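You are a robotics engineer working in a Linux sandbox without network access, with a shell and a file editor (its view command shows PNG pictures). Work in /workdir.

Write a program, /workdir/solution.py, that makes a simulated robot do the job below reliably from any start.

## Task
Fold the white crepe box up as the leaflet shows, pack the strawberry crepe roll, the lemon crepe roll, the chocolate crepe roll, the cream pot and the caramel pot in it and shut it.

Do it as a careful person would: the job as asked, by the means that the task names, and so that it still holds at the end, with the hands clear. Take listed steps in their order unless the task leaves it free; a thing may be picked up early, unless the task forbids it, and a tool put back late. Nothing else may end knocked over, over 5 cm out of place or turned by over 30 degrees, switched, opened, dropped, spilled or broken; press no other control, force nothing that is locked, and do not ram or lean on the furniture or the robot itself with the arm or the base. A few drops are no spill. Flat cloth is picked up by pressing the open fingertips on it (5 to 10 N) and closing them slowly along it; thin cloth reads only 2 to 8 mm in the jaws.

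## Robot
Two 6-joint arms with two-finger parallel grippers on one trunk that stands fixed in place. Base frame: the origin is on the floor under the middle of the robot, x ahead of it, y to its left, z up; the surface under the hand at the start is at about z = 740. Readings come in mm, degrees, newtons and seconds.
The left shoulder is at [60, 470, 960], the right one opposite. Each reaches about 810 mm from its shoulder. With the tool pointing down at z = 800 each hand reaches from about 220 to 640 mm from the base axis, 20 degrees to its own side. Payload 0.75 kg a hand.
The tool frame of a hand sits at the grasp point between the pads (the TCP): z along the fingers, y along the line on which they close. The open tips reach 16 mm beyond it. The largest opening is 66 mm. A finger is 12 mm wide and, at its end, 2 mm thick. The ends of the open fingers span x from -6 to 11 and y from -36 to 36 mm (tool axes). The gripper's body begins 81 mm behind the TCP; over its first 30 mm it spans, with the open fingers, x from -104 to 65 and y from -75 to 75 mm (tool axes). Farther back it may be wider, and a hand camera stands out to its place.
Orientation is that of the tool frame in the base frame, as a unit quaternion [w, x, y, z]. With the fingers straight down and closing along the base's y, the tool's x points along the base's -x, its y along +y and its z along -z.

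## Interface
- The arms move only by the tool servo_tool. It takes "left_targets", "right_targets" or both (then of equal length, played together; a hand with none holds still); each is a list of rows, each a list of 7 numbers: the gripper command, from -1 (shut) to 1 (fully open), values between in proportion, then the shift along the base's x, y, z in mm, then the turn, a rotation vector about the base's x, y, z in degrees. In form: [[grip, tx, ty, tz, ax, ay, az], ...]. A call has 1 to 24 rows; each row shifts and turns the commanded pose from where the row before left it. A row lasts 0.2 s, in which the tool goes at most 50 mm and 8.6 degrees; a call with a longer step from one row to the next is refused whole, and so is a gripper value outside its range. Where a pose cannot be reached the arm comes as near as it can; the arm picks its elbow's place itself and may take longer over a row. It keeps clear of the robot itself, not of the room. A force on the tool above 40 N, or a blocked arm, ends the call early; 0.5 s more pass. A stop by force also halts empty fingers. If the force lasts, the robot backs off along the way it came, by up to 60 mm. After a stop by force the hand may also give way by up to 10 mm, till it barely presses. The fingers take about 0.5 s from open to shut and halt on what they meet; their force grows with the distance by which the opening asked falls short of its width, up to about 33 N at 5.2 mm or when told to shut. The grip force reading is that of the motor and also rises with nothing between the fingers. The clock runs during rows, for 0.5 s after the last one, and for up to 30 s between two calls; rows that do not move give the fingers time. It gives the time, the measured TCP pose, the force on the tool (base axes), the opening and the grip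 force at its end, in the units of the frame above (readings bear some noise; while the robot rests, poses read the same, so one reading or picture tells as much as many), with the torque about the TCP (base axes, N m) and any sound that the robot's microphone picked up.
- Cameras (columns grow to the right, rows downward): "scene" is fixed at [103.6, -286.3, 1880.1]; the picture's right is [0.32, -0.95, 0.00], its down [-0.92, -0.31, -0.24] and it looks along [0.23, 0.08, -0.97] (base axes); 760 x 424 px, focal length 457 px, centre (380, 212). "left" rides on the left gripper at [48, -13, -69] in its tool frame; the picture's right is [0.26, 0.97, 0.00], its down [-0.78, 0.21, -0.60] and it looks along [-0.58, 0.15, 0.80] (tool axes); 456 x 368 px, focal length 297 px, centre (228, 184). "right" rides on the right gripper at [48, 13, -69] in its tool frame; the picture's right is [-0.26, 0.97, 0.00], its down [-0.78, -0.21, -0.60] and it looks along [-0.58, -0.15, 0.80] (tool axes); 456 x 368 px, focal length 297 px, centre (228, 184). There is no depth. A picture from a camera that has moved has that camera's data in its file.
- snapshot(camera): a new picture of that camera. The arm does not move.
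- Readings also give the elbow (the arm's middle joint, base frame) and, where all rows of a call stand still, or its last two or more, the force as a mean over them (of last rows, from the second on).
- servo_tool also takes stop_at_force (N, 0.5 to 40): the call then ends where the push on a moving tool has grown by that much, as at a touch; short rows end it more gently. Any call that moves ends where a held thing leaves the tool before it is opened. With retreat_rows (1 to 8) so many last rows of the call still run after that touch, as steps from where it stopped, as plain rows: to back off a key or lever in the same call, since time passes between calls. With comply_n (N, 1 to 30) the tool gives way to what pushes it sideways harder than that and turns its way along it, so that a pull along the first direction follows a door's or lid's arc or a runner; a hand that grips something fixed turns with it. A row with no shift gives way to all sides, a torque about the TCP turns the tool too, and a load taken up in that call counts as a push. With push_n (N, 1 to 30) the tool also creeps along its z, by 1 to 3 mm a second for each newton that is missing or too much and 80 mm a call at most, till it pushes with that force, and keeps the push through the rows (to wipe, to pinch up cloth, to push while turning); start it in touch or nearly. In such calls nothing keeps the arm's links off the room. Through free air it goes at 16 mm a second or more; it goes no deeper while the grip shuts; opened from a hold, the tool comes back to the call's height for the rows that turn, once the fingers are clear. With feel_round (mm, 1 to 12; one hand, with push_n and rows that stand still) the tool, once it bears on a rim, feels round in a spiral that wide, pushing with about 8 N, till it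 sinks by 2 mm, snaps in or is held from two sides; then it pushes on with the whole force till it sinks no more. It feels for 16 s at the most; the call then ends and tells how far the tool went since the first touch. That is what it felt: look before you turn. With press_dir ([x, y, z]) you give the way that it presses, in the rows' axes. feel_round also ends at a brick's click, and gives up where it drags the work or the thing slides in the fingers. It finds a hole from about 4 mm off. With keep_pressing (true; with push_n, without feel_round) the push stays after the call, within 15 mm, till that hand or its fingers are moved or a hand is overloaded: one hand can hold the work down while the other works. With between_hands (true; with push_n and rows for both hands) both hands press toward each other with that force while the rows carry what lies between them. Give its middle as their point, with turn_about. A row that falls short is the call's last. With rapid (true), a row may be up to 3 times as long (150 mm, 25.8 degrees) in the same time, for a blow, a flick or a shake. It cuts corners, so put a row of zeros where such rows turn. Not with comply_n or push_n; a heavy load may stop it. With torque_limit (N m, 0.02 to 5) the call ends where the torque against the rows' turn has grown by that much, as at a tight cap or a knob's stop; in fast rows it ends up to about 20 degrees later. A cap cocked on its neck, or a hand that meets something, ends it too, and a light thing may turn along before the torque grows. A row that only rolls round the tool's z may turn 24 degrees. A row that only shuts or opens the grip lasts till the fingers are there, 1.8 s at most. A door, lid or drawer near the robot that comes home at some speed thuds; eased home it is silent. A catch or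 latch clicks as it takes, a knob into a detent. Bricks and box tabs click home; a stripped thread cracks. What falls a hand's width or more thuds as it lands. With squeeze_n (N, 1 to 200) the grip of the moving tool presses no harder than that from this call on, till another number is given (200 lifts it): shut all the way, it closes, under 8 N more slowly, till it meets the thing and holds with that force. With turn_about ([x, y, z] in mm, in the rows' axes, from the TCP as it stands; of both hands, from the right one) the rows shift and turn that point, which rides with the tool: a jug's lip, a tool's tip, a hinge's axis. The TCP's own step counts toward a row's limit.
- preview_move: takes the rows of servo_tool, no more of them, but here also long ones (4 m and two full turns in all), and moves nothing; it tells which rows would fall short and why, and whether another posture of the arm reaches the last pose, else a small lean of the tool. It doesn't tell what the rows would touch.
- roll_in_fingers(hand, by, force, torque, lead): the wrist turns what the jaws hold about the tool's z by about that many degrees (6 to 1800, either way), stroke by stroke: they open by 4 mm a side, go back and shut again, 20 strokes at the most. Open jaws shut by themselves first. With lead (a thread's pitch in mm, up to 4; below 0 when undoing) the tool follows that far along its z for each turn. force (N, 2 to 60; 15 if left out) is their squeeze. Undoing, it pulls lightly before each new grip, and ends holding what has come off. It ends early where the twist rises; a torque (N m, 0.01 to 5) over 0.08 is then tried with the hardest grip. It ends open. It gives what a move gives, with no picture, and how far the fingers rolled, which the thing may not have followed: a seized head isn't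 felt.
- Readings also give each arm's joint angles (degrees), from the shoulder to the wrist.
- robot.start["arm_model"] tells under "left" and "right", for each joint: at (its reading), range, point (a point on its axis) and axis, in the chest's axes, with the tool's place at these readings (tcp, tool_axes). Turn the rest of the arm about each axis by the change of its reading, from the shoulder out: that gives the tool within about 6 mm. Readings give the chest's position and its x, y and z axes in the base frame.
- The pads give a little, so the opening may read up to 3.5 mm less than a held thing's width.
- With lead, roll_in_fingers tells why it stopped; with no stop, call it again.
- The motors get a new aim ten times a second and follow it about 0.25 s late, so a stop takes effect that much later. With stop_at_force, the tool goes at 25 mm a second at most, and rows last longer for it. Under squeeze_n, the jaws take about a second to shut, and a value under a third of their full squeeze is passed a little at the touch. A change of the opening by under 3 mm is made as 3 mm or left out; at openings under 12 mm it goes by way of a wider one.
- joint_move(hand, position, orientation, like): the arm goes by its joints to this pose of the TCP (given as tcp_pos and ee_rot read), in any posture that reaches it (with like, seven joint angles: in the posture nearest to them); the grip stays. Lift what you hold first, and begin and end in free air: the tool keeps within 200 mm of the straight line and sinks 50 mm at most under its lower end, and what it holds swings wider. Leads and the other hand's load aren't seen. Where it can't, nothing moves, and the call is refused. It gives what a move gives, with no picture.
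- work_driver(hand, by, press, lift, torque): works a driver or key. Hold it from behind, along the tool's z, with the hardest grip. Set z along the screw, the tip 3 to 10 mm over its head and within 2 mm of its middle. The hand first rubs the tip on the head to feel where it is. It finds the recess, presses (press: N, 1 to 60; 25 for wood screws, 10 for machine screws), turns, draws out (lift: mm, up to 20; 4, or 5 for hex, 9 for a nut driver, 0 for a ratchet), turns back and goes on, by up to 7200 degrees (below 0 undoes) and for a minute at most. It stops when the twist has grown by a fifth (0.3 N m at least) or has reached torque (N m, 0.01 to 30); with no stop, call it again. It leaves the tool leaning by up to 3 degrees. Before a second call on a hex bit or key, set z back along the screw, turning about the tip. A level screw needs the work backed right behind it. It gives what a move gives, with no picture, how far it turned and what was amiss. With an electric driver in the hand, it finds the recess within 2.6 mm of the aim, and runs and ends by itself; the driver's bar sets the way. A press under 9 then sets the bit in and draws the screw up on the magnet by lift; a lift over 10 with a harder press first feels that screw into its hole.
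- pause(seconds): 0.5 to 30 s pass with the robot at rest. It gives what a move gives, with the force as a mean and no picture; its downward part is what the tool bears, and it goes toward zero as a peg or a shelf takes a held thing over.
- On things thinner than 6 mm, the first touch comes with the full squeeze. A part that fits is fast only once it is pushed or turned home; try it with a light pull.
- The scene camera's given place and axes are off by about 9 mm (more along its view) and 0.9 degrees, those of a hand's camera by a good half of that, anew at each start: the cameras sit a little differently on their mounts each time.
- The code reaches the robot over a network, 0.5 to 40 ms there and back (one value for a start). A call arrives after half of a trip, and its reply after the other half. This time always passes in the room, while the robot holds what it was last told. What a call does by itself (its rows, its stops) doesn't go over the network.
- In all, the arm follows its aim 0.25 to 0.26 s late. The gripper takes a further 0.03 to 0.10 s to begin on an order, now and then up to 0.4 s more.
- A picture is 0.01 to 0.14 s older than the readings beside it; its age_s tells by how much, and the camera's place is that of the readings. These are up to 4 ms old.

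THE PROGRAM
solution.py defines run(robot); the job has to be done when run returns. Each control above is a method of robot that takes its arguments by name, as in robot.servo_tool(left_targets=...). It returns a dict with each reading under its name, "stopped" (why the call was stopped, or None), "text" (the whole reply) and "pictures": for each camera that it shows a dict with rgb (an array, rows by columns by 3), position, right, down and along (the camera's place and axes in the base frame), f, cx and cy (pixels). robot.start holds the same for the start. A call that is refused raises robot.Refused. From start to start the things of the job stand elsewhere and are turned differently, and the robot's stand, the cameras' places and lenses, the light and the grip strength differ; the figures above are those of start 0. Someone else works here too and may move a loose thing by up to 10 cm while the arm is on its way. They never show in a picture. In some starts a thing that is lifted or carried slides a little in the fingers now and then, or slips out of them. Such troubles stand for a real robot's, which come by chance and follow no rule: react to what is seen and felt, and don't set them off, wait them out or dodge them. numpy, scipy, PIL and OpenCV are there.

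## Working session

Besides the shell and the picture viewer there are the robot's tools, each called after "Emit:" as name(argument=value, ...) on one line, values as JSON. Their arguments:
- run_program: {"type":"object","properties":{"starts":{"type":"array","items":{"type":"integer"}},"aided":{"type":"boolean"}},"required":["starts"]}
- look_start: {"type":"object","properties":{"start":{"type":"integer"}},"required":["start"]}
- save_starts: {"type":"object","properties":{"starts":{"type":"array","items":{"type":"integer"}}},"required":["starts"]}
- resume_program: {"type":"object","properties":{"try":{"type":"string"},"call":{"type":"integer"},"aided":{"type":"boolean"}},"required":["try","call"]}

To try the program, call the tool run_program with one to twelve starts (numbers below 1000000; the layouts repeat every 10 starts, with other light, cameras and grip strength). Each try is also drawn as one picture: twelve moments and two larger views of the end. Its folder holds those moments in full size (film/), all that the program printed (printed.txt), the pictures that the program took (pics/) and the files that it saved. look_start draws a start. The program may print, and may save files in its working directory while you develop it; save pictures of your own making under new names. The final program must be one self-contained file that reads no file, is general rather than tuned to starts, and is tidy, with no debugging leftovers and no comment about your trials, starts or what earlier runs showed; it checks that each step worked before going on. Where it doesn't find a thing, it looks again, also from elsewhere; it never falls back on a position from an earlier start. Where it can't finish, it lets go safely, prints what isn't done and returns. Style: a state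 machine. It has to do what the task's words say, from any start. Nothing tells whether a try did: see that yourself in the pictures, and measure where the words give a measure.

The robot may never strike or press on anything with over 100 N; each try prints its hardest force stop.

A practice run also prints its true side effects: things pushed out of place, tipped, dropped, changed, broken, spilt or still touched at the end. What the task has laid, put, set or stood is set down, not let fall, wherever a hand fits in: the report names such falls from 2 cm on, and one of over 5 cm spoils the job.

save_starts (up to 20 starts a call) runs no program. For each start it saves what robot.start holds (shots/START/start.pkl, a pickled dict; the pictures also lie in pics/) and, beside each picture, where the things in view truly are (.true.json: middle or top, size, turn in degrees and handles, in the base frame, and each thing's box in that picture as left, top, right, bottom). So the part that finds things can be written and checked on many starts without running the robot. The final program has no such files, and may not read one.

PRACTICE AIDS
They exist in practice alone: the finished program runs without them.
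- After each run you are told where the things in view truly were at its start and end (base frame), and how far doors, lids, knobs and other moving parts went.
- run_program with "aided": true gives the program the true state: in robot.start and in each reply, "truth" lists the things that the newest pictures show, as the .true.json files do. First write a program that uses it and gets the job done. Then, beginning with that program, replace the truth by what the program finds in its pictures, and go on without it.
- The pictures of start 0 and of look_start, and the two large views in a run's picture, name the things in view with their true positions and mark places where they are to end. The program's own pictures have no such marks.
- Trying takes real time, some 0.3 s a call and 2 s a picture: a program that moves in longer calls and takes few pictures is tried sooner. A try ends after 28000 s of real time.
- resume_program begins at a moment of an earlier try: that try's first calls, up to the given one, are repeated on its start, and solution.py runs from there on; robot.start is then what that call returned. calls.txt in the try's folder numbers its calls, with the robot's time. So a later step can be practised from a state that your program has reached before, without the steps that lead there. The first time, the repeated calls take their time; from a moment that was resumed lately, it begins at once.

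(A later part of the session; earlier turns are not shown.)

```bash
cd /workdir; cat src/c_box.py src/d_sight.py src/f_cell.py
```

```text
# --------------------------------------------------------------------------------------- box

CARD = 3.2          # thickness of the card
NEAR, FAR = -1, 1   # the box's two sides, as the robot sees them


def both_halves(half):
    return half + [(-x, y) for x, y in reversed(half)]


class Panel:
    """One flat part of the blank.  The blank's x runs across it, its y toward the front wall."""

    def __init__(self, parent, hinge, outward, outline):
        self.parent = parent
        self.hinge, self.outward = vec(*hinge, 0), vec(*outward, 0)
        self.outline = np.array([(x, y, 0) for x, y in outline], float)
        self.solid = Solid([p + EZ * z for p in self.outline for z in (-CARD / 2, CARD / 2)])


def make_panels():
    panels = {
        'base': Panel(None, (0, 0), (0, 0), both_halves([(101.6, -106.5), (101.6, 106.5)])),
        'front': Panel('base', (0, 106.5), (0, 1), both_halves([(102.7, 106.5), (102.7, 159.7)])),
        'rim': Panel('front', (0, 159.7), (0, 1), both_halves([(98.2, 159.7), (98.2, 166.3)])),
        'inner': Panel('rim', (0, 166.3), (0, 1), both_halves(
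            [(98, 166.3), (95.7, 216.6), (72.5, 216.6), (72.5, 219.7), (39.5, 219.7), (39.5, 216.6)])),
        'back': Panel('base', (0, -106.5), (0, -1), both_halves([(101.3, -106.5), (101.3, -159.8)])),
        'lid': Panel('back', (0, -159.8), (0, -1), both_halves([(97.2, -159.8), (97.2, -362.6)])),
        'flap': Panel('lid', (0, -362.6), (0, -1), both_halves([(92, -362.6), (80.5, -407)]))}
    ear = [(104.3, 103.1), (152.7, 103.1), (152.7, 142), (142.5, 162.2), (104.3, 162.2)]
    wing = [(97.2, 165.3), (105.6, 168), (112.2, 172), (119.8, 180), (125.6, 188), (132.4, 200),
            (140.6, 217), (140.6, 338), (97.2, 355.5)]
    for s in (NEAR, FAR):
        panels['side', s] = Panel('base', (101.6 * s, 0), (s, 0), [
            (x * s, y) for x, y in ((101.6, -103.1), (154.5, -103.1), (154.5, 103.1), (101.6, 103.1))])
        for name, end in (('front ear', 1), ('back ear', -1)):
            panels[name, s] = Panel(('side', s), (128.5 * s, 103.1 * end), (0, end),
                                    [(x * s, y * end) for x, y in ear])
        panels['wing', s] = Panel('lid', (97.2 * s, -260), (s, 0), [(x * s, -y) for x, y in wing])
    return panels


PANELS = make_panels()
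NAMES = list(PANELS)
INDEX = {name: i for i, name in enumerate(NAMES)}
WIDTH = {'side': 52.9, 'wing': 43.4, 'flap': 44.4, 'inner': 50.3}


def lineage(name):
    return [] if name is None else [name] + lineage(PANELS[name].parent)


# CARRIES[i, j]: turning panel i about its hinge moves panel j.
CARRIES = np.array([[a in lineage(b) for b in NAMES] for a in NAMES])


def cut_edges(step=5.0):
    """Points along the card's cut edges: panel, place, outward normal and gap to the next panel."""
    lines = []
    for name, panel in PANELS.items():
        middle = panel.outline.mean(0)
        for a, b in zip(panel.outline, np.roll(panel.outline, -1, 0)):
            normal = unit(np.cross(b - a, EZ))
            lines.append((name, a, b, normal * np.sign(normal @ (a - middle))))
    for s in (NEAR, FAR):
        for y, normal in ((97.5, EY), (101.7, -EY)):
            lines.append(('base', vec(38 * s, y, 0), vec(74 * s, y, 0), normal))
    found = []
    for name, a, b, normal in lines:
        count = int(norm(b - a) / step)
        for p in (a + (b - a) * (i + .5) / count for i in range(count)):
            if all(panel.solid.distance(p + normal * .5) > 0
                   for other, panel in PANELS.items() if other != name):
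                found.append((INDEX[name], p, normal))
    return [np.array(column) for column in zip(*found)]


EDGE_PANEL, EDGE_POINT, EDGE_NORMAL = cut_edges()
Hinge = namedtuple('Hinge', 'origin out up axis')
Hinge.__doc__ = """A crease: its middle, and its panel's direction and inner face's normal."""


class Box:
    """Where the box stands and how far each of its creases is folded."""

    def __init__(self, x=0.0, y=0.0, yaw=0.0):
        self.pose = vec(x, y, TABLE + CARD / 2, 0, 0, yaw)     # place, tilts about x and y, yaw
        self.angles = np.zeros(len(NAMES))

    def __getitem__(self, name):
        return self.angles[INDEX[name]]

    def __setitem__(self, name, angle):
        self.angles[INDEX[name]] = angle

    def folded(self, angles):
        """A copy with some creases at other angles."""
        box = Box()
        box.pose, box.angles = self.pose.copy(), self.angles.copy()
        for name, angle in angles.items():
            box[name] = angle
        return box

    @property
    def axes(self):
        return turn([*self.pose[3:5], 0]) @ turn(self.pose[5] * EZ)

    def frames(self):
        """For each panel the (shift, rotation) that takes the flat blank's points to their places."""
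        frames = {'base': (self.pose[:3].copy(), self.axes)}
        for name, panel in PANELS.items():
            if panel.parent:
                shift, R = frames[panel.parent]
                own = R @ turn(np.cross(panel.outward, EZ) * self[name])
                frames[name] = (shift + (R - own) @ panel.hinge, own)
        return frames

    def point(self, name, x, y, z=0.0):
        """Where a point of the flat blank is, z over the middle of this panel's card."""
        shift, R = self.frames()[name]
        return shift + R @ vec(x, y, z)

    def at(self, x, y, height=0.0):
        """A place in the base's axes, at a height over the table."""
        return self.point('base', x, y, height - CARD / 2)

    def hinge(self, name, angle=None):
        shift, R = (self if angle is None else self.folded({name: angle})).frames()[name]
        out, up = R @ PANELS[name].outward, R[:, 2]
        return Hinge(shift + R @ PANELS[name].hinge, out, up, np.cross(out, up))

    def lip(self, name, angle):
        """The middle of the outer face's free edge, with the panel folded this far."""
        hinge = self.hinge(name, angle)
        return hinge.origin + hinge.out * WIDTH[name[0] if type(name) is tuple else name] - hinge.up * CARD / 2

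    def solids(self):
        return [(PANELS[name].solid, *frame) for name, frame in self.frames().items()]

    def edges(self, eye):
        """The outline of the faces that are turned to the eye: points, normals and directions."""
        shifts, turns = (np.array(a)[EDGE_PANEL] for a in zip(*self.frames().values()))
        points = shifts + np.einsum('nij,nj->ni', turns, EDGE_POINT)
        normals, faces = np.einsum('nij,nj->ni', turns, EDGE_NORMAL), turns[:, :, 2]
        toward = np.sign(np.sum((eye - points) * faces, 1))[:, None]
        return points + faces * toward * CARD / 2, normals, np.cross(normals, faces)
# ------------------------------------------------------------------------------------- sight

def sample(image, places):
    """The image's values at an array of (column, row) places."""
    flat = places.reshape(-1, places.shape[-2], 2).astype(np.float32)
    values = cv2.remap(image, flat[..., 0], flat[..., 1], cv2.INTER_LINEAR, borderMode=cv2.BORDER_REPLICATE)
    return values.reshape(places.shape[:-1] + image.shape[2:])


def hidden(solids, eye, points, margin=0.0):
    """Which points the solids hide from the eye."""
    covered = np.zeros(len(points), bool)
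    for solid, origin, axes in solids:
        covered |= solid.hides((eye - origin) @ axes, (points - origin) @ axes, margin)
    return covered


class View:
    """One picture, with what is known of its camera's pose."""

    def __init__(self, robot, camera, scene_error):
        self.rgb, self.focal, self.centre, place, axes = robot.picture(camera)
        self.light = np.log(self.rgb.astype(np.float32).mean(2) + 25)
        self.size = vec(*self.light.shape[::-1])
        self.arm = next((arm for arm in robot.arms if arm.name == camera), None)
        self.blocks = [part for arm in robot.arms for part in arm.solids()]
        self.slack = np.zeros(6)        # what is left of the camera's error in this picture alone
        if self.arm:
            self.read = self.arm.read.copy()
            p, R = self.arm.chain(self.read)[:2]
            self.given, self.error = (R.T @ (place - p), R.T @ axes), self.arm.mount
            self.fingers = [(FINGER, EY * s * self.arm.opening / 2, np.diag([1., s, 1])) for s in (1, -1)]
            self.blocks = [part for arm in robot.arms if arm is not self.arm for part in arm.solids()]
        else:
            self.given, self.error = (place, axes), scene_error
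        self.update()

    def update(self):
        """Work out the camera's pose, and how each unknown moves it: as (values, points, axes, slides)."""
        place, axes = self.given[0] + self.error[:3], turn(self.error[3:]) @ self.given[1]
        self.motions, R = [], np.eye(3)
        slides = np.arange(6) < 3
        if self.arm:
            p, R, points, directions = self.arm.chain(self.read + self.arm.offset)
            place, axes = p + R @ place, R @ axes
            self.motions.append((self.arm.offset, points, directions, np.zeros(6, bool)))
            self.own = [(solid, p + R @ origin, R @ turned) for solid, origin, turned in self.fingers]
        self.eye, self.axes = place + self.slack[:3], turn(self.slack[3:]) @ axes
        self.motions += [(values, np.tile(self.eye, (6, 1)), np.vstack([frame.T, frame.T]), slides)
                         for values, frame in ((self.error, R), (self.slack, np.eye(3)))]

    def project(self, points):
        local = (points - self.eye) @ self.axes
        return local[..., :2] / np.maximum(local[..., 2:], 5) * self.focal + self.centre

    def ground(self, pixels, height):
        """The points at a height that these pixels show."""
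        rays = np.concatenate([(pixels - self.centre) / self.focal, np.ones_like(pixels[..., :1])], -1) @ self.axes.T
        return self.eye + rays * (height - self.eye[2]) / rays[..., 2:]

    def sees(self, points, border=4):
        """Which points lie in the picture and are not behind the robot."""
        pixels = self.project(points)
        seen = ((points - self.eye) @ self.axes[:, 2] > 25) & np.all(
            (pixels > border) & (pixels < self.size - 1 - border), 1)
        which = np.nonzero(seen)[0]
        covered = hidden(self.blocks, self.eye, points[which], 8)
        if self.arm:
            covered |= hidden(self.own, self.eye, points[which], 3)
        seen[which[covered]] = False
        return seen

    def outline(self, box, panels=None, border=4):
        """The box's edge points that this view should show: indices, points, pixels, outward normals."""
        points, normals, tangents = box.edges(self.eye)
        which = np.arange(len(points)) if panels is None else np.nonzero(panels[EDGE_PANEL])[0]
        which = which[self.sees(points[which], border)]
        near = points[which] + (self.eye - points[which]) * 1e-3
        which = which[~hidden(box.solids(), self.eye, near)]
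        pixels = self.project(points[which])
        along = self.project(points[which] + tangents[which]) - pixels
        across = along[:, ::-1] * vec(1, -1) / (np.linalg.norm(along, axis=1, keepdims=True) + 1e-9)
        across *= np.sign(np.sum((self.project(points[which] + normals[which]) - pixels) * across, 1))[:, None]
        return which, points[which], pixels, across

    def steps(self, pixels, across, offsets):
        """How much darker it gets outward, at these offsets from each pixel."""
        places = pixels[:, None] + across[:, None] * offsets[:, None]
        return sample(self.light, places - across[:, None]) - sample(self.light, places + across[:, None])

    def match(self, box, span, panels=None):
        """Look for the box's edges within span pixels: indices, found pixels and normals."""
        which, _, pixels, across = self.outline(box, panels)
        if not len(which):
            return which, pixels, across
        offsets = np.arange(-span, span + .1, .25)
        steps = self.steps(pixels, across, offsets)
        best = (np.minimum(steps, .25 + .2 * steps) * (1 - .4 * (offsets / span) ** 2)).argmax(1)
        good = (steps[np.arange(len(best)), best] > .07) & (best > 0) & (best < len(offsets) - 1)
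        return which[good], (pixels + across * offsets[best, None])[good], across[good]

    def support(self, box, panels=None, span=1.0):
        """For each edge point in view, how well the picture bears it out (0 to 1)."""
        _, _, pixels, across = self.outline(box, panels)
        if not len(pixels):
            return np.zeros(0)
        return np.clip(self.steps(pixels, across, np.linspace(-span, span, 5)).max(1) / .15, 0, 1)


def box_motions(box):
    """How the box's pose and its creases move its points, as in View.motions."""
    frames = box.frames()
    hinges = [(shift + R @ PANELS[name].hinge, R @ np.cross(PANELS[name].outward, EZ))
              for name, (shift, R) in ((name, frames[name]) for name in NAMES)]
    return [(box.pose, np.tile(box.pose[:3], (6, 1)), np.vstack([np.eye(3)] * 2), np.arange(6) < 3),
            (box.angles, *map(np.array, zip(*hinges)), np.zeros(len(NAMES), bool))]


def fit(views, box, unknowns, spans=(8, 5, 3, 2.5), panels=None):
    """Adjust the unknowns, each (array, expected values, spreads), till the box's edges fit the views.

    Gives the spread that is left in each unknown."""
    ends = np.cumsum([len(values) for values, _, _ in unknowns])
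    columns = {id(values): slice(end - len(values), end) for (values, _, _), end in zip(unknowns, ends)}
    expected = np.concatenate([np.broadcast_to(mean, len(values)) for values, mean, _ in unknowns])
    firmness = np.concatenate([np.broadcast_to(spread, len(values)) for values, _, spread in unknowns]) ** -2.0
    for span in spans:
        matches = [view.match(box, span if view.arm else max(2, span / 2), panels) for view in views]
        for _ in range(3):
            normal = np.diag(firmness)
            slope = firmness * (np.concatenate([values for values, _, _ in unknowns]) - expected)
            own_motions = box_motions(box)
            for view, (which, found, across) in zip(views, matches):
                points = box.edges(view.eye)[0][which]
                local = (points - view.eye) @ view.axes
                misses = np.sum((view.project(points) - found) * across, 1)
                pull = np.column_stack([across, -np.sum(across * local[:, :2], 1) / local[:, 2]])
                pull = pull * view.focal / local[:, 2:] @ view.axes.T
                rates = np.zeros((len(which), ends[-1]))
                for sign, motions in ((-1, view.motions), (1, own_motions)):
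                    for values, origins, axes, slides in motions:
                        if id(values) in columns:
                            spin = np.cross(points, pull) @ axes.T - pull @ np.cross(axes, origins).T
                            rate = np.where(slides, pull @ axes.T, np.radians(spin))
                            if values is box.angles:
                                rate *= CARRIES[:, EDGE_PANEL[which]].T
                            rates[:, columns[id(values)]] = sign * rate
                weights = .5 / (1 + (misses / max(.7, span / 4)) ** 2)
                normal += rates.T @ (rates * weights[:, None])
                slope += rates.T @ (misses * weights)
            step = np.linalg.solve(normal, slope)
            for values, _, _ in unknowns:
                values -= step[columns[id(values)]]
            for view in views:
                view.update()
    spreads = np.sqrt(np.diag(np.linalg.inv(normal)))
    return [spreads[columns[id(values)]] for values, _, _ in unknowns]


def gradients(image, blur):
    smooth = cv2.GaussianBlur(image, (0, 0), blur)
    return np.dstack([cv2.Sobel(smooth, cv2.CV_32F, 1, 0), cv2.Sobel(smooth, cv2.CV_32F, 0, 1)]) / 8


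def search(view, box, yaws, xs, ys):
    """The best of these yaws and places for the box as it is folded, and how well it fits (0 to 1)."""
    slopes = gradients(view.light, 1.3)
    best = (-1.0, None)
    places = np.array([(x, y, 0) for x in xs for y in ys]) - box.pose[:3] * vec(1, 1, 0)
    for yaw in yaws:
        trial = box.folded({})
        trial.pose[5] = yaw
        points, normals, _ = trial.edges(view.eye)
        keep = np.nonzero(~hidden(trial.solids(), view.eye, points + (view.eye - points) * 1e-3))[0][::4]
        points, normals = points[keep], normals[keep]
        across = view.project(points + normals) - view.project(points)
        across /= np.linalg.norm(across, axis=1, keepdims=True) + 1e-9
        pixels = view.project(points + places[:, None])
        inside = np.all((pixels > 1) & (pixels < view.size - 2), -1)
        scores = np.mean(np.clip(-np.sum(sample(slopes, pixels) * across, -1) / .06, -.3, 1) * inside, 1)
        if scores.max() > best[0]:
            trial.pose[:3] += places[scores.argmax()]
            best = (scores.max(), trial)
    return best[1], best[0]


def align(view, box):
    """Turn a hand's view, by its slack, till the box's edges roughly fit."""
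    slopes = gradients(view.light, 2.5)
    shifts = np.array([(a, b) for a in range(-45, 46, 3) for b in range(-45, 46, 3)], float)
    start, best = view.axes.copy(), (-np.inf, view.slack[3:].copy())
    for roll in np.arange(-6, 6.1, 1.5):
        view.slack[3:] = start[:, 2] * roll
        view.update()
        _, _, pixels, across = view.outline(box, border=-30)
        if len(pixels) < 10:
            continue
        places = pixels + shifts[:, None]
        inside = np.all((places > 1) & (places < view.size - 2), -1)
        scores = np.sum(np.clip(-np.sum(sample(slopes, places) * across, -1), -.02, .06) * inside, 1)
        scores *= 1 - .1 * np.sum(shifts ** 2, 1) / 45 ** 2
        if scores.max() > best[0]:
            du, dv = np.degrees(shifts[scores.argmax()] / view.focal) * .85
            best = (scores.max(), start @ vec(dv, -du, roll))
    view.slack[3:] = best[1]
    view.update()
# ---------------------------------------------------------------------------- the work place

STILL = 0.01        # the spread of something that is taken as known


def leaning(arm, away, outward, closing):
    """Tool axes with the hand leaning away from the robot and out to its own side."""
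    lean = vec(np.tan(np.radians(away)), np.tan(np.radians(outward)) * arm.side, 1)
    return tool_axes(-lean, closing)


class Cell:
    """The robot with what it knows of the box, and the moves that all steps share."""

    def __init__(self, link):
        self.robot = Robot(link)
        self.box = Box(400, 0)
        self.scene_error = np.zeros(6)

    @property
    def left(self):
        return self.robot.left

    @property
    def right(self):
        return self.robot.right

    def view(self, camera):
        return View(self.robot, getattr(camera, 'name', camera), self.scene_error)

    def park(self, *arms):
        """Take the hands up and out of the scene camera's view."""
        self.robot.swing({arm: Way(vec(330, 400 * arm.side, 1000), DOWN, OPEN) for arm in arms or self.robot.arms})

    def find_blank(self):
        view = self.view('scene')
        self.box, score = search(view, Box(400, 0), range(-90, 270, 3), np.arange(270, 600, 8), np.arange(-260, 260, 8))
        fit([view], self.box, [(self.box.pose, self.box.pose.copy(), vec(20, 20, STILL, STILL, STILL, 5))])
        if view.support(self.box).mean() < .6:
            raise Trouble('the flat box is not to be seen')
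        return view

    def calibrate(self, scene):
        """Learn the joints' and cameras' errors from pictures of the flat blank."""
        box, views = self.box, [scene]

        def adjust(spans):
            unknowns = [(box.pose, vec(0, 0, TABLE + CARD / 2, 0, 0, 0), vec(1e4, 1e4, STILL, STILL, STILL, 1e4)),
                        (self.scene_error, 0, vec(9, 9, 12, .8, .8, .8))]
            for arm in self.robot.arms:
                unknowns += [(arm.offset, 0, vec(1.2, .6, .6, 2.5, 2, 2.5)), (arm.mount, 0, vec(6, 6, 6, .45, .45, .45))]
            fit(views, box, unknowns + [(view.slack, 0, vec(.7, .7, .7, .15, .15, .15)) for view in views[1:]], spans)

        poses = ((400, 200, 930, 0, 0, 0), (400, 170, 880, 0, 0, 73), (330, 200, 850, 0, 45, 0), (450, 150, 850, -20, 25, 0),
                 (480, 250, 860, -40, 10, -90), (400, 250, 880, 0, 0, -90), (330, 250, 860, 40, 10, -90))
        for x, y, z, away, outward, roll in poses:
            self.robot.swing({arm: Way(vec(x, y * arm.side, z), leaning(arm, away, outward, turn(EZ * roll * arm.side) @ EY))
                              for arm in self.robot.arms})
            self.robot.wait(.5)
            before = [arm.offset.copy() for arm in self.robot.arms]
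            for arm in self.robot.arms:
                view = self.view(arm)
                align(view, box)
                fit([view], box, [(view.slack, 0, vec(10, 10, 10, 3, 3, 3))], (12, 8, 5, 3))
                support = view.support(box)
                if len(support) > 25 and support.mean() > .75:
                    views.append(view)
                    adjust((4, 3))
            for arm, offset in zip(self.robot.arms, before):
                arm.aim = arm.aim + arm.offset - offset
        return views

    def scan(self, views, name, angles):
        """Set a crease to the one of these angles that the views bear out best."""
        panels = CARRIES[INDEX[name]]
        scores = [sum(np.sum(view.support(self.box.folded({name: angle}), panels) - .45) for view in views)
                  for angle in angles]
        self.box[name] = angles[int(np.argmax(scores))]

    def look(self, *cameras, unsure=None, shift=5.0):
        """Bring the box up to date.  unsure gives the range of each crease whose angle is not known."""
        views, box, unsure = [self.view(camera) for camera in cameras], self.box, unsure or {}
        spreads = np.where(np.abs(box.angles) > 1, 3.0, STILL)
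        pose = (box.pose, box.pose.copy(), vec(shift, shift, STILL, STILL, STILL, shift / 3))
        slack = [(view.slack, 0, vec(.4, .4, .4, .1, .1, .1)) for view in views]
        sure = ~CARRIES[[INDEX[name] for name in unsure]].any(0)
        fit(views, box, [pose] + slack, (20, 10, 5), sure)
        for name, (low, high) in unsure.items():
            self.scan(views, name, np.arange(low, high + .1, 1.5))
            spreads[INDEX[name]] = 10
        self.doubt = fit(views, box, [pose, (box.angles, box.angles.copy(), spreads)] + slack, (6, 4, 2.5))[1]
        return views

    def rise(self, *arms, by=60, grip=None):
        self.robot.move({arm: Way(arm.aimed().p + EZ * by, arm.aimed().R, grip) for arm in arms})

    def drag(self, x, y, yaw, spots):
        """Slide the box to a pose, with a fingertip of each hand pressing on a (panel, x, y) of it."""
        start, goal = self.box.pose.copy(), vec(x, y, *self.box.pose[2:5], yaw)

        def ways(t, height, push=None):
            box = self.box.folded({})
            box.pose = start + (goal - start) * t
            return {arm: way(box.point(*spot, CARD / 2 + height), leaning(arm, -5, 20, EY), grip=0, push=push)
                    for arm, spot in spots.items()}

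        self.robot.swing(ways(0, 90))
        self.robot.move(ways(0, 12))
        self.robot.move(ways(0, -2, -8 * EZ), speed=5)
        path = [ways(t, -2) for t in np.linspace(0, 1, 6)]
        pushes = {arm: 4 * unit(path[-1][arm].p - path[0][arm].p) - 8 * EZ for arm in spots}
        self.robot.move({arm: [step[arm]._replace(push=pushes[arm]) for step in path[1:]] for arm in spots}, speed=8)
        moved = np.mean([arm.pose().p - arm.aimed().p for arm in spots], 0)
        self.robot.move({arm: Way(arm.pose().p + EZ * 4, arm.aimed().R) for arm in spots}, speed=4)
        self.rise(*spots, by=90, grip=OPEN)
        self.box.pose = goal + np.r_[moved[:2], 0, 0, 0, 0]
```

```bash
cd /workdir; cat src/g_fold.py src/h_lid.py
```

```text
# ----------------------------------------------------------------------------------- folding

def lasting(bend):
    """The fold that a fresh crease keeps after it has been bent this far."""
    return max(0.0, .58 * (bend - 15.5))


def spring(bend, kept=0.0):
    """The moment, in N mm, with which a wall's crease resists at this bend."""
    return 6 * max(0.0, bend - max(kept, lasting(bend)))


LANE = 45.0         # how far beyond the box's middle the front wall is worked on
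FRONT = ['front', 'rim', 'inner', ('side', NEAR), ('front ear', NEAR), ('front ear', FAR)]


class Folder(Cell):
    """The ways of folding one crease."""

    def flip_for(self, arm, ways):
        """Which finger (+1 or -1) to use so that the arm reaches ways(finger) with the least wrist roll."""
        rolls = {}
        for flip in (1, -1):
            joints = [arm.reach(target) for target in ways(flip)]
            if all(q is not None for q in joints):
                rolls[flip] = max(abs(q[5]) for q in joints)
        if not rolls:
            raise Trouble('the box is out of reach')
        return min(rolls, key=rolls.get)

    def bear_down(self, arm, target, most=32):
        """Land on a Way and press on it as hard as the force limit allows.  Gives its height error."""
        self.robot.move({arm: target._replace(push=-13 * EZ)}, speed=2.5)
        more = np.sqrt(max(0, most ** 2 - norm(arm.force[:2]) ** 2)) - arm.force[2]
        self.robot.move({arm: [target._replace(push=-np.clip(13 + share * more, 13, 30) * EZ) for share in (.5, 1)]})
        return arm.pose().p[2] - target.p[2]

    def pinch(self, arm, name, along, squeeze=16, roll=50):
        """Raise a low panel: one fingertip holds its crease down, the other takes its edge round."""
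        robot, start = self.robot, self.box[name]
        flat = self.box.hinge(name, 0)
        span, rise = np.array([flat.out, flat.up]) @ (self.box.lip(name, start) - flat.origin)
        foot, top = -min(10.0, OPEN - 5 - span), CARD / 2 - 1
        wide, hover, push = span - foot + 5, np.clip(.45 * (rise + CARD / 2), 1.1, 6), -23 * EZ - 2 * flat.out
        tilt, low = atan2(CARD - hover, wide), hover < 2.5

        def at(flip, lean, opening=wide, height=0.0, grip=None, push=None):
            flat = self.box.hinge(name, 0)
            place = flat.origin + flat.axis * along + flat.out * foot + flat.up * (top + height)
            axes = turn(flat.axis * (lean - tilt)) @ tool_axes(-flat.up, flat.out * flip)
            return way(place, axes, finger_tip(-flip, opening), opening if grip is None else grip, push)

        def close(lean, opening, **options):
            """Shut the fingers on the edge.  Gives their opening and where the inner one has come to stand."""
            robot.move({arm: at(flip, lean, opening, grip=span - 2, push=push)}, speed=1.3, hold=4, **options)
            self.note(arm, name, 'squeezed %.1f %.1f' % (arm.place(finger_tip(-flip, arm.opening))[2], arm.place(finger_tip(flip, arm.opening))[2]))
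            if arm.opening < span - 1:
                raise Slipped('the fingers have missed the edge')
            return arm.opening, (arm.place(finger_tip(-flip, arm.opening)) - self.box.hinge(name, 0).origin) @ flat.out

        def rolled(lean, share=1.0):
            inset = max(0, held + 1 - span)
            opening = held - inset * (1 - cos(lean)) - inset * sin(lean) * (rise + inset * sin(lean) / 2) / span
            return at(flip, lean, opening, grip=opening - np.interp(lean, (12, 30), (6, 3)), push=push * share)

        flip = self.flip_for(arm, lambda flip: [at(flip, 0), at(flip, roll), at(flip, 0, height=90)])
        above = lambda: at(flip, 0, height=70 + rise / 2)
        if norm(arm.aimed().p - above().p) > 30:
            robot.swing({arm: above()})
            self.look(arm, shift=3)
        robot.move({arm: at(flip, 0, height=9)}, speed=15)
        robot.settle(arm)
        if low:
            # Rock the hand from one fingertip to the other, to feel the tilt at which both are down.
            robot.move({arm: at(flip, 2.5, push=-18 * EZ)}, speed=2.5)
            inner = arm.place(finger_tip(-flip, wide))[2]
            robot.move({arm: at(flip, -2.5, height=2, push=-18 * EZ)}, spin=2)
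            tilt = atan2(inner - arm.place(finger_tip(flip, wide))[2] - hover, wide)
            robot.move({arm: at(flip, 0, height=3)})
        top += self.bear_down(arm, at(flip, 0), 29)
        self.note(arm, name, 'landed %.1f %.1f' % (arm.place(finger_tip(-flip, wide))[2], arm.place(finger_tip(flip, wide))[2]))
        lean = 0
        try:
            held, foot = close(0, wide - 5, squeeze_n=12 if low else squeeze)
            if low:
                # Let the outer fingertip down onto the table beside the edge, to grip as far down as can be.
                robot.move({arm: at(flip, -2, held, .8, held - 1, -20 * EZ)}, hold=2)
                held, foot = close(-1, held, squeeze_n=squeeze)
            for leans in ((2, 4, 6, 8, 10, 12), (14, 17, 20, 24), np.linspace(28, roll, 6)):
                robot.move({arm: [rolled(step) for step in leans]}, holding=True)
                lean = leans[-1]
                self.note(arm, name, 'rolled %d' % lean)
                if lean < 20 and arm.opening < arm.grip + 1:
                    raise Slipped('the edge has slipped')
            back = max(0, lasting(start + roll) - start)
            robot.move({arm: [rolled(step, .5) for step in np.linspace(roll, back, 8)[1:]]}, holding=True)
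            lean, self.box[name] = back, lasting(start * 1.4 + roll)
        except Slipped:
            lean = min(lean, 20)
        robot.move({arm: at(flip, lean, arm.opening, 3, arm.grip)})
        robot.move({arm: at(flip, lean, arm.opening, 6, wide)}, hold=1, squeeze_n=200)
        robot.move({arm: [at(flip, lean / 2, height=14), above()]}, speed=18)
        self.look(arm, unsure={name: (max(0, start - 6), self.box[name] + 12)})

    def crease(self, arm, name, along, bend, seconds):
        """Take a raised panel by its faces, bend it well over and hold it there."""
        robot, start = self.robot, self.box[name]
        press = -EZ * (.6 if name == 'inner' else 1)
        depth = min(self.box.lip(name, start)[2] - TABLE - 2, self.box.lip(name, 90)[2] - TABLE - 22)

        def at(flip, angle, height=0.0, wide=0.0, grip=None, push=None):
            flat = self.box.hinge(name, 0)
            axes = turn(flat.axis * max(0, angle - 90)) @ tool_axes(-flat.up, flat.out * flip)
            edge = self.box.lip(name, angle) + flat.axis * along + flat.up * height
            slant = min(angle, 90)
            opening = (depth * cos(slant) + CARD) / sin(slant)
            return way(edge, axes, finger_tip(flip, opening) - EZ * depth, opening + wide if grip is None else grip, push)

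        flip = self.flip_for(arm, lambda flip: [at(flip, start), at(flip, bend), at(flip, start, 90)])
        robot.swing({arm: at(flip, start, 85, 16)})
        self.look(arm, shift=3)
        robot.move({arm: at(flip, start, 25, 16)}, speed=15)
        robot.settle(arm)
        robot.move({arm: at(flip, start, 1, 16)}, speed=6)
        half = max(start, 45)
        robot.move({arm: [at(flip, angle, 0, -7, push=8 * press) for angle in np.linspace(start, half, 5)]}, squeeze_n=18)
        robot.move({arm: [at(flip, angle, 0, -7, push=8 * press) for angle in np.linspace(half, 90, 9)]}, hold=1, squeeze_n=200)
        self.note(arm, name, 'closed')
        over = np.linspace(90, bend, 13)
        robot.move({arm: [at(flip, angle, grip=0, push=np.interp(angle, (90, bend), (8, 15)) * press) for angle in over[1:]]})
        self.note(arm, name, 'bent')
        for span in seconds:
            robot.wait(span)
        self.note(arm, name, 'held')
        robot.move({arm: [at(flip, angle, grip=0, push=5 * press) for angle in over[-2::-1]]})
        robot.move({arm: at(flip, 90, grip=36)}, hold=2)
        robot.move({arm: at(flip, 90, 80, grip=36)})
        self.box[name] = lasting(bend) + 10
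        self.look(arm, unsure={name: (start, 105)})

    def hem(self, arm, name, along, bend, seconds=0):
        """Fold a raised panel nearly flat: one fingertip holds the card inside it, the other finger closes over it."""
        robot, start = self.robot, self.box[name]
        flat = self.box.hinge(name, 0)
        plane = np.array([flat.out, flat.up])
        lip = lambda angle: plane @ (self.box.lip(name, angle) - flat.origin)
        inset = min(OPEN - 5 - lip(start)[0], max(18, (4 - lip(bend) @ vec(cos(50), sin(50))) / cos(50)))
        foot = vec(-inset, CARD / 2 - 1)
        bend = next(angle for angle in np.arange(bend, 90, -1) if (lip(angle) - foot) @ vec(cos(50), sin(50)) > 3)

        def at(flip, angle, height=0.0, wide=0.0, push=None):
            flat = self.box.hinge(name, 0)
            lean = np.interp(angle, (max(start, 60), 140), (0, 50))
            closing, rising = vec(cos(lean), sin(lean)), vec(-sin(lean), cos(lean))
            face = lip(angle) - np.linspace(0, 40, 41)[:, None] * vec(cos(angle), sin(angle)) - foot
            opening = max(face[face @ rising >= 0] @ closing)
            axes = turn(flat.axis * lean) @ tool_axes(-flat.up, flat.out * flip)
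            place = flat.origin + flat.axis * along + flat.out * foot[0] + flat.up * (foot[1] + height)
            opening = min(OPEN, opening + wide)
            return way(place, axes, finger_tip(-flip, opening), opening, push)

        flip = self.flip_for(arm, lambda flip: [at(flip, start), at(flip, bend), at(flip, start, 90)])
        robot.swing({arm: at(flip, start, 100, 12)})
        self.look(arm, shift=3)
        robot.move({arm: at(flip, start, 9, 12)}, speed=15)
        robot.settle(arm)
        robot.move({arm: at(flip, start, 0, 12, -13 * EZ)}, speed=2.5)
        self.note(arm, name, 'landed inset %d bend %d' % (inset, bend))
        for a, b in ((start, 60), (60, 90), (90, 130), (130, bend)):
            if b > a:
                robot.move({arm: [at(flip, angle, 0, -2.5, -16 * EZ) for angle in np.arange(max(a, start), b + 4, 4).clip(0, b)]}, squeeze_n=20)
                self.note(arm, name, 'hem %d' % b)
        robot.move({arm: at(flip, bend, 0, -3, -16 * EZ)}, hold=3)
        self.note(arm, name, 'flat')
        if seconds:
            robot.wait(seconds)
        robot.move({arm: [at(flip, angle, 0, 2, -8 * EZ) for angle in np.linspace(bend, 75, 12)]}, squeeze_n=200)
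        robot.move({arm: [at(flip, 75, 4, 12), at(flip, 75, 100, 12)]}, speed=18)
        self.box[name] = lasting(bend) + 5
        self.look(arm, unsure={name: (start, 115)})

    def fold_ears(self, side, bend=160):
        """Take both ears of a side wall by their faces and bend each well in, while the other holds the box."""
        robot, ears = self.robot, {self.left: ('front ear', side), self.right: ('back ear', side)}
        starts, tilt = {arm: self.box[name] for arm, name in ears.items()}, 15 if side == NEAR else 2

        def at(arm, angle, height=0.0, grip=None):
            box = self.box.folded({('side', side): min(self.box['side', side], np.interp(angle, (0, 30), (105, 90)))})
            hinge, rise = box.hinge(ears[arm], angle), box.hinge(('side', side)).out
            axes = tool_axes(hinge.out * sin(tilt) - rise * cos(tilt), side * np.cross(hinge.out, rise))
            return way(hinge.origin + hinge.out * 45 + rise * (8 + height), axes, grip=grip)

        robot.swing({arm: at(arm, starts[arm], 65, 40) for arm in ears})
        self.look(*ears, shift=3)
        robot.move({arm: at(arm, starts[arm]) for arm in ears}, speed=15)
        robot.settle(*ears)
        robot.move({arm: at(arm, starts[arm], grip=0) for arm in ears}, hold=3, squeeze_n=200)
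        for arm, name in ears.items():
            robot.move({arm: [at(arm, angle) for angle in np.linspace(starts[arm], bend, 21)[1:]]}, spin=8, hold=4)
            self.note(arm, name, 'bent')
            robot.move({arm: [at(arm, angle) for angle in np.linspace(bend, 86, 11)[1:]]}, spin=8)
            self.box[name] = lasting(bend)
        robot.move({arm: at(arm, 86, grip=30) for arm in ears}, hold=2)
        robot.move({arm: at(arm, 86, 65) for arm in ears}, speed=18)
        self.look(*ears, unsure={name: (55, 100) for name in ears.values()})

    def raise_side(self, arm, name, along, bend, seconds):
        """Take a flat panel up and crease it so that it stays near upright."""
        for _ in range(6):
            if self.box[name] > (22 if name == 'inner' else 27):
                return self.crease(arm, name, along, bend, seconds)
            self.pinch(arm, name, along)
        raise Trouble(f'the {name} does not come up')

    def hold_base(self):
        """Pin the base down with the right hand's fingertips.  Gives the Way that keeps it so."""
        arm, up = self.right, self.box.axes
        axes = up @ leaning(arm, 0, 33, EY)
        at = lambda height: way(self.box.at(LANE, -20, CARD + height), axes, grip=0)
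        self.robot.swing({arm: at(90)})
        self.robot.move({arm: at(9)}, speed=15)
        self.robot.settle(arm)
        self.bear_down(arm, at(-1))
        arm.aim, arm.sense = arm.read + arm.offset, np.zeros(6)
        return arm.aimed()

    def roll_front(self):
        """Stand the front wall up against the ears, and fold the inner wall down over them into its slots."""
        robot, box, arm = self.robot, self.box, self.left
        outward = box.axes[:, 1]

        def along(angle):
            return outward * cos(angle) + EZ * sin(angle)

        def lower_tip(place, lean, opening=OPEN, grip=OPEN, push=ZERO):
            return way(place, tool_axes(-along(90 - lean), outward), finger_tip(1, opening), grip, push)

        def on_wall(angle, radius, proud):
            return box.at(LANE, 106.5, CARD / 2) + along(angle) * radius + along(angle - 90) * proud

        def play(path, **options):
            braces = [hold._replace(push=-27 * EZ - .7 * outward * (step.push @ outward)) for step in path]
            robot.move({arm: path, self.right: braces}, **options)

        hold = self.hold_base()
        robot.swing({arm: lower_tip(on_wall(0, 70, 0) + along(45) * 85, 45)})
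        self.look(arm, shift=3)
        robot.move({arm: lower_tip(on_wall(0, 70, -7), 45)}, speed=15)
        robot.settle(arm)
        play([lower_tip(on_wall(0, radius, 1), 45, push=-3 * EZ) for radius in (66, 57)], speed=3)
        self.note(arm, FRONT, 'under')
        lift = lambda angle, kept: lower_tip(on_wall(angle, 55.5, .3), 45, push=along(angle + 115) * spring(angle, kept) / 50)
        play([lift(angle, 0) for angle in np.arange(5, 76, 5)])
        self.note(arm, FRONT, 'lifted')
        play([lift(angle, 34) for angle in np.arange(69, 38, -6)] + [lower_tip(on_wall(30, 72, 6), 50)], speed=8)
        box['front'] = 34
        self.look(arm, unsure={'front': (0, 50)})
        kept = box['front']
        play([lower_tip(on_wall(kept, radius, 7), 52) for radius in (68, 43)], speed=8)
        robot.settle(arm)
        self.note(arm, FRONT, 'in')
        press = lambda angle: along(angle + 95) * spring(angle, kept) / 44
        for a, b in ((kept, 50), (50, 70), (70, 90)):
            play([lower_tip(on_wall(angle, 43, 1.6), np.interp(angle, (50, 90), (52, 42)), push=press(angle))
                  for angle in np.linspace(a, b, 6)[1:]])
            self.note(arm, FRONT, 'up')
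        box['front'] = 90
        self.hold = hold
        self.note(self.right, [], 'holder')

    def fork(self):
        """Straddle the front wall and draw the inner wall down over the ears, where it hooks."""
        robot, box, arm, hold = self.robot, self.box, self.left, self.hold
        outward = box.axes[:, 1]
        start = box['rim'] + box['inner']

        def at(total, slack=0.0, down=7.0):
            rim = np.interp(total, (start, 135, 180), (box['rim'], 10, 58))
            inner = box.folded({'front': 90, 'rim': rim, 'inner': total - rim}).point('inner', LANE, 166.3 + 40, -CARD / 2)
            outer = box.at(LANE, 106.5 + CARD / 2, min(45, inner[2] - TABLE))
            opening, closing = min(OPEN, norm(outer - inner) + slack), unit(outer - inner)
            push = -outward * np.interp(total, (start, 100, 120), (4, 1.5, 0)) - EZ * np.interp(total, (start, 110), (1, down))
            return way(outer, tool_axes(-EZ + closing * closing[2], closing), finger_tip(1, opening), opening, push)

        def play(path, **options):
            braces = [hold._replace(push=-22 * EZ - .7 * outward * (step.push @ outward)) for step in path]
            robot.move({arm: path, self.right: braces}, **options)

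        play([at(start, 14)], speed=4)
        for a, b in ((start, 120), (120, 150), (150, 175)):
            play([at(total) for total in np.linspace(a, b, 9)], speed=4, spin=3)
            self.note(arm, FRONT, 'fork %d' % b)
        play([at(180, down=2)._replace(grip=0)], hold=4, squeeze_n=10)
        self.note(arm, FRONT, 'shut')
        box['front'], box['rim'], box['inner'] = 90, 58, 121

    def seat_tabs(self):
        """Press on the rim, while the left hand holds the walls together, till the tabs are in their slots."""
        robot, box, arm = self.robot, self.box, self.right
        axes = box.axes @ leaning(arm, -30, 35, -EX)
        at = lambda height, push=ZERO: way(box.at(-60, 107, 59 + height), axes, grip=0, push=push)
        self.rise(arm, by=60)
        robot.move({arm: at(45)._replace(p=at(45).p - 70 * box.axes[:, 1])})
        robot.move({arm: at(14)}, speed=15)
        self.look(arm, shift=3)
        robot.move({arm: at(10)}, speed=15)
        robot.settle(arm)
        robot.move({arm: at(0, -10 * EZ)}, speed=2.5)
        self.note(arm, FRONT, 'landed')
        for force in (16, 22, 28, 34):
            robot.move({arm: at(-2, -force * EZ)}, hold=2)
            self.note(arm, FRONT, 'pressed %d' % force)
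        self.note(self.left, [], 'fork')
        self.at = None

    def note(self, arm, name, tag):
        pass
# --------------------------------------------------------------------------------------- lid

LID_HINGE, LID_LENGTH = -159.8, 202.8


def share(total, lever):
    """How the back wall's and the lid's creases share a bend, under a push this far up the lid."""
    lids = np.linspace(0, 90, 181)
    backs = np.minimum(90, (1 + 53.3 * cos(lids) / lever) * (lids + 21.4) - 21.4)
    backs = np.minimum(backs, 2.5 * lids)
    lid = np.interp(total, backs + lids, lids)
    return {'back': total - lid, 'lid': lid}


class Closer(Folder):
    """Raising and shutting the lid."""

    def hold_rim(self):
        """Pin the box down by the top of its front wall, with the left hand out of the lid's way."""
        arm = self.left
        at = lambda height: way(self.box.at(0, 104.5, 57.5 + height), self.box.axes @ leaning(arm, 0, 42, EY), grip=0)
        self.robot.swing({arm: at(70)})
        self.look(arm, shift=3)
        self.robot.move({arm: at(10)}, speed=15)
        self.robot.settle(arm)
        self.bear_down(arm, at(0), most=26)
        self.note(arm, [], 'rim')

    def lift_lid(self, total=74):
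        """Take the lid up by a wing, so that it stays clear of the table."""
        robot, arm, wing = self.robot, self.right, ('wing', NEAR)

        def at(angle, back=0.0, grip=None):
            box = self.box.folded(share(angle, 135))
            hinge, ahead = box.hinge(wing), box.hinge('lid').out
            axes = tool_axes(-hinge.out * cos(35) - ahead * sin(35), -hinge.up)
            return way(hinge.origin + ahead * 35 + hinge.out * 24 - axes[:, 2] * back, axes, grip=grip)

        start = self.box['back'] + self.box['lid']
        robot.swing({arm: at(start, 80, 40)})
        self.look(arm, shift=3)
        robot.move({arm: at(start, 0, 40)}, speed=15)
        robot.settle(arm)
        robot.move({arm: at(start, grip=0)}, hold=5, squeeze_n=8)
        self.note(arm, LID, 'gripped')
        for a, b in ((start, 30), (30, 55), (55, total)):
            robot.move({arm: [at(angle) for angle in np.linspace(a, b, 7)[1:]]}, holding=True)
            self.note(arm, LID, 'lifted %d' % b)
        kept = {name: lasting(bend) for name, bend in share(total, 135).items()}
        rest = sum(kept.values())
        robot.move({arm: [at(angle) for angle in np.linspace(total, rest, 12)[1:]]}, holding=True)
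        robot.move({arm: at(rest, grip=40)}, hold=1, squeeze_n=200)
        robot.move({arm: at(rest, 80)})
        self.box = self.box.folded(kept)
        self.note(arm, LID, 'let go')

    def push_lid(self, total=150):
        """Push the lid over from behind, low down so that the back wall leads and the wings go in."""
        robot, arm = self.robot, self.right
        start = self.box['back'] + self.box['lid']

        def at(angle, off=0.0):
            lever = np.interp(angle, (50, 65, 80, 95), (188, 135, 90, 60))
            box = self.box.folded(share(angle, lever) if angle > start else {})
            axes = box.axes @ leaning(arm, 0, np.interp(angle, (90, 150), (55, 40)), EY)
            return way(box.point('lid', -20, LID_HINGE - lever, -CARD / 2 - 1 - off), axes, grip=0)

        under = at(start, 18)
        outside = under._replace(p=under.p - 70 * self.box.axes[:, 1] + 20 * EZ)
        robot.swing({arm: outside._replace(p=outside.p + 110 * EZ)})
        robot.move({arm: [outside, under]}, speed=18)
        robot.settle(arm)
        self.note(arm, LID, 'under')
        for a, b in ((start + 5, 60), (60, 95), (95, 120), (120, 135), (135, total)):
            robot.move({arm: [at(angle) for angle in np.linspace(a, b, 7)]}, speed=12)
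            self.note(arm, LID, 'pushed %d' % b)
        self.box['back'], self.box['lid'] = 90, total - 90

    def brace_back(self):
        """Stand one right fingertip on the table, with the other behind the top of the back wall."""
        robot, arm, box = self.robot, self.right, self.box
        axes = box.axes @ leaning(arm, 0, 45, EY)
        at = lambda off, height: way(box.at(-20, -113.5 - off, 45 + height), axes, finger_tip(1, 62), 62)
        now = arm.aimed()
        robot.move({arm: [now._replace(p=now.p - now.R[:, 2] * 45), at(25, 60), at(3, 10)]}, speed=18)
        robot.settle(arm)
        self.bear_down(arm, at(0, 0), most=26)
        self.note(arm, LID, 'braced')

    def tuck_flap(self):
        """With one left finger on the lid and one on its flap, steer the flap in behind the front wall."""
        robot, arm = self.robot, self.left
        ahead = self.box.axes[:, 1]

        def at(total, flap, radius, height=0.0, push=ZERO):
            box = self.box.folded({'back': 87, 'lid': total - 87, 'flap': flap})
            top = box.point('lid', 0, LID_HINGE - 175, -CARD / 2)
            face = box.point('flap', 0, LID_HINGE - LID_LENGTH - radius, -CARD / 2)
            closing, opening = unit(face - top), norm(face - top)
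            return way(top + EZ * height, tool_axes(-EZ + closing * closing[2], closing), finger_tip(-1, opening), opening, push)

        start = min(self.box['flap'], 60) - 12
        now = arm.aimed()
        robot.move({arm: [now._replace(p=now.p + 10 * EZ), now._replace(p=now.p + 70 * ahead + 40 * EZ),
                          at(163, start, 34, 110)._replace(p=at(163, start, 34, 110).p + 40 * ahead), at(163, start, 34, 75)]})
        robot.settle(arm)
        self.note(arm, LID, 'over')
        robot.move({arm: at(163, start, 34)}, speed=10)
        self.note(arm, LID, 'on')
        self.brace_back()
        for a, b in ((start, 80), (80, 112)):
            robot.move({arm: [at(163, flap, np.interp(flap, (start, 112), (34, 28)), push=-ahead * max(0, flap - 60) / 14)
                              for flap in np.linspace(a, b, 7)[1:]]}, speed=4, spin=3)
            self.note(arm, LID, 'flap %d' % b)
        robot.move({arm: [at(total, 110, 28, push=-3.5 * ahead) for total in np.linspace(163, 171.5, 5)[1:]]}, speed=5)
        self.note(arm, LID, 'down')
        robot.move({arm: [at(171.5, flap, 28) for flap in np.linspace(110, 45, 8)[1:]]}, speed=5)
        self.note(arm, LID, 'released')
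        robot.move({arm: [at(total, 25, 30, push=-4 * EZ) for total in (173, 176, 179)]}, speed=5)
        self.note(arm, LID, 'pressed')
        robot.move({arm: at(181, 25, 30, push=-10 * EZ)}, speed=2.5, hold=2)
        self.note(arm, LID, 'home')
        self.rise(arm, self.right, by=50)
        self.note(arm, LID, 'off')


LID = ['back', 'lid', 'flap', ('wing', NEAR), ('wing', FAR)]
```

```bash
cd /workdir; cat dev/core.py dev/harness.py dev/load.py; cat solution.py; cat tmp/log.sh
```

```text
import sys; sys.path.insert(0,'/workdir/dev')
import load as _l; _l.load(globals())
import pickle,time
np.set_printoptions(precision=1,suppress=True,linewidth=200)
def draw(view,box,scale=1):
    im=cv2.resize(view.rgb[:,:,::-1],None,fx=scale,fy=scale,interpolation=cv2.INTER_CUBIC if scale>1 else cv2.INTER_AREA)
    for u in view.outline(box)[2]: cv2.circle(im,tuple(np.round((u+.5)*scale*4-2).astype(int)),3,(0,0,255),-1,cv2.LINE_AA,2)
    return im
def sheet(ims,cols,path='/workdir/tmp/m1.png'):
    h=max(i.shape[0] for i in ims);w=max(i.shape[1] for i in ims); M=np.zeros(((len(ims)+cols-1)//cols*h,cols*w,3),np.uint8)
    for k,i in enumerate(ims): r,c=divmod(k,cols); M[r*h:r*h+i.shape[0],c*w:c*w+i.shape[1]]=i
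    cv2.imwrite(path,M)
class Fake:
    def __init__(s,start): s.start=start; s.pictures=start['pictures']
    def snapshot(s,camera): return {'pictures':s.pictures}
def cloud(parts):
    out=[]
    for solid,o,A in parts:
        c=solid.corners; P=np.vstack([c]+[(c[i]*(1-t)+c[k]*t)[None] for i in range(len(c)) for k in range(i) for t in (.25,.5,.75)])
        out.append(P@A.T+o)
    return np.vstack(out)
def gap(pa,pb):
    ca,cb=cloud(pa),cloud(pb)
    return min(min(s.distance((cb-o)@A).min() for s,o,A in pa),min(s.distance((ca-o)@A).min() for s,o,A in pb))
from core import *
import core,os,traceback,re
SHORT={'box':'base','front wall':'front','back wall':'back','lid':'lid','lid flap':'flap','inner wall':'inner'}
class Link:
    def __init__(s,robot): s.r=robot; s.n=0; s.start=robot.start; s.truth={}; s.note(robot.start)
    def note(s,rep):
        for t in rep.get('truth',[]): s.truth[t['name'].replace('white crepe box ','').replace('white crepe ','')]=t
        s.last=rep
        extra=[l for l in rep.get('text','').split('\n') if l and not l.startswith(('t:','left_','right_','chest','left joints','right joints','truth','picture','Picture','stops so far'))]
        return extra
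    def __getattr__(s,name):
        f=getattr(s.r,name)
        def g(**kw):
            rep=f(**kw); s.n+=1; extra=s.note(rep)
            if extra and name!='snapshot': print('!!',s.n,[e[:160] for e in extra])
            return rep
        return g
def tname(name,mirrored=False):
    if isinstance(name,str): return {'front':'front wall','rim':'wall top','inner':'inner wall','back':'back wall','flap':'lid flap'}.get(name,name)
    return ('right ' if (name[1]==NEAR)!=mirrored else 'left ')+{'wing':'lid wing'}.get(name[0],name[0])
def sname(n): return n if isinstance(n,str) else ''.join(w[0] for w in n[0].split())+('N' if n[1]<0 else 'F')
def true(job,name):
    T=job.robot.link.truth; k=tname(name,job.robot.mirrored)
    return T.get(k,{}).get('now',np.nan)
def report(job,tag=''):
    L=job.robot.link; b=job.box; T=L.truth.get('box',{})
    s=' '.join(f'{sname(n)}={b[n]:.0f}/{true(job,n):.0f}' for n in NAMES[1:] if abs(b[n])>1 or abs(true(job,n))>1)
    print(f'[{L.n} t{job.robot.time:.0f}]',tag,'box',b.pose[[0,1,5]],T.get('centre'),T.get('yaw'),T.get('tilt') or '',s)
def felt(arm):
    q=arm.aim; d=q+arm.lag(q,arm.bearable(q,arm.push))-(arm.read+arm.offset)-arm.lag(q,ZERO)
    A=np.column_stack([arm.lag(q,e)-arm.lag(q,ZERO) for e in np.eye(3)]); w=1/(PLAY+.05)
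    return np.linalg.lstsq(A*w[:,None],d*w,rcond=None)[0]
def show(job,arm,tag='',point=TIP,*names):
    a=arm.aimed(); print(f'[{job.robot.link.n}]',tag,arm.name[0],'at',arm.place(point),'err',arm.place(point)-a.p-a.R@point,'F',arm.force,'ex',felt(arm),'op',arm.opening,*[f'{sname(n)}={true(job,n)}' for n in names])
def save(job,name):
    L=job.robot.link; job.robot.link=None; pickle.dump((L.n,L.truth,job),open(f'st_{name}.pkl','wb')); job.robot.link=L; print('SAVED',name,'call',L.n)
def restore(robot,run,name):
    n,truth,job=pickle.load(open(f'/workdir/runs/{run}/st_{name}.pkl','rb')); L=Link(robot); L.n=n; L.truth={**truth,**L.truth}; job.robot.link=L
    job.__class__=core.Job; job.robot.__dict__.setdefault("clicks",0)
    return job
def adopt(robot,run,name,call):
    job=restore(robot,run,name); r=job.robot; r.link.n=call; r.take(robot.start)
    for a in r.arms: r.restart(a); a.sense[:]=0; a.grip=a.opening
    T=r.link.truth; b=job.box
    for n in NAMES[1:]:
        if np.isfinite(true(job,n)): b[n]=true(job,n)
    c=T['box']['centre']; b.pose[:2]=c[0],c[1]*r.flip()[1]; b.pose[5]=wrap((T['box']['yaw']+180)*r.flip()[1]+(180 if r.mirrored else 0))
    return job
def truebox(job):
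    r=job.robot; T=r.link.truth; b=job.box.folded({})
    for n in NAMES[1:]:
        if np.isfinite(true(job,n)): b[n]=true(job,n)
    c=T['box']['centre']; b.pose[:2]=c[0],c[1]*r.flip()[1]; b.pose[5]=wrap((T['box']['yaw']+180)*r.flip()[1]+(180 if r.mirrored else 0))
    return b
def verbose(job):
    def note(arm,name,tag):
        _note(job,arm,name,tag); T=job.robot.link.truth['box']; print('       box',T.get('centre'),T.get('tilt'),T.get('yaw'))
    Folder.note=lambda self,*a: note(*a)
_look=Cell.look
def look(self,*a,**k):
    prior=self.box.folded({}); views=_look(self,*a,**k); n=self.robot.link.n
    T=self.robot.link.truth
    if 'box' in T: pickle.dump(dict(views=views,prior=prior,args=k,truth=truebox(self),post=self.box.folded({})),open(f'look_{n:04d}.pkl','wb'))
    sheet([draw(v,self.box) for v in views],len(views),f'look_{n:04d}.jpg')
    report(self,'look '+' '.join('%s%d:%.2f'%((v.arm.name if v.arm else 's')[0],len(s),s.mean() if len(s) else 0) for v in views for s in [v.support(self.box)])); return views
Cell.look=look
def startno(): return int(re.search(r'start(\d+)',os.getcwd()).group(1))
def experiment(f):
    def run(robot):
        out=sys.stdout; sys.stdout=open('log.txt','w',buffering=1)
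        try: f(robot)
        except Exception:
            print(traceback.format_exc()[-900:]); print('ABORTED',file=out)
        sys.stdout=out
    return run
def _note(self,arm,name,tag): show(self,arm,tag,TIP,*(name if isinstance(name,list) else [name]))
Folder.note=_note
Job=core.Job=getattr(core,"Job",Closer)
import glob,os
def source():
    return '\n\n'.join(open(f).read() for f in sorted(glob.glob('/workdir/src/[a-z]_*.py')))
def load(ns):
    for f in sorted(glob.glob('/workdir/src/[a-z]_*.py')): exec(compile(open(f).read(),f,'exec'),ns)
import sys; sys.path.insert(0,'/workdir/dev')
from harness import *
@experiment
def run(robot):
    j=restore(robot,'098_start3','lifted'); r=j.robot; L,R=r.arms; box=j.box
    verbose(j)
    j.park(R); j.look('scene'); j.box=truebox(j); report(j,'truth')
    j.push_lid(); save(j,'pushed')
    r.picture('scene'); r.picture('left')
    j.tuck_flap()
    j.park(); r.wait(10); r.picture('scene'); report(j,'end')
#!/bin/bash
N=$(ls -d /workdir/runs/* | xargs -n1 basename | cut -d_ -f1 | sort -n | tail -1)
for R in /workdir/runs/${N}_*; do echo $R; cat $R/log.txt; done
```

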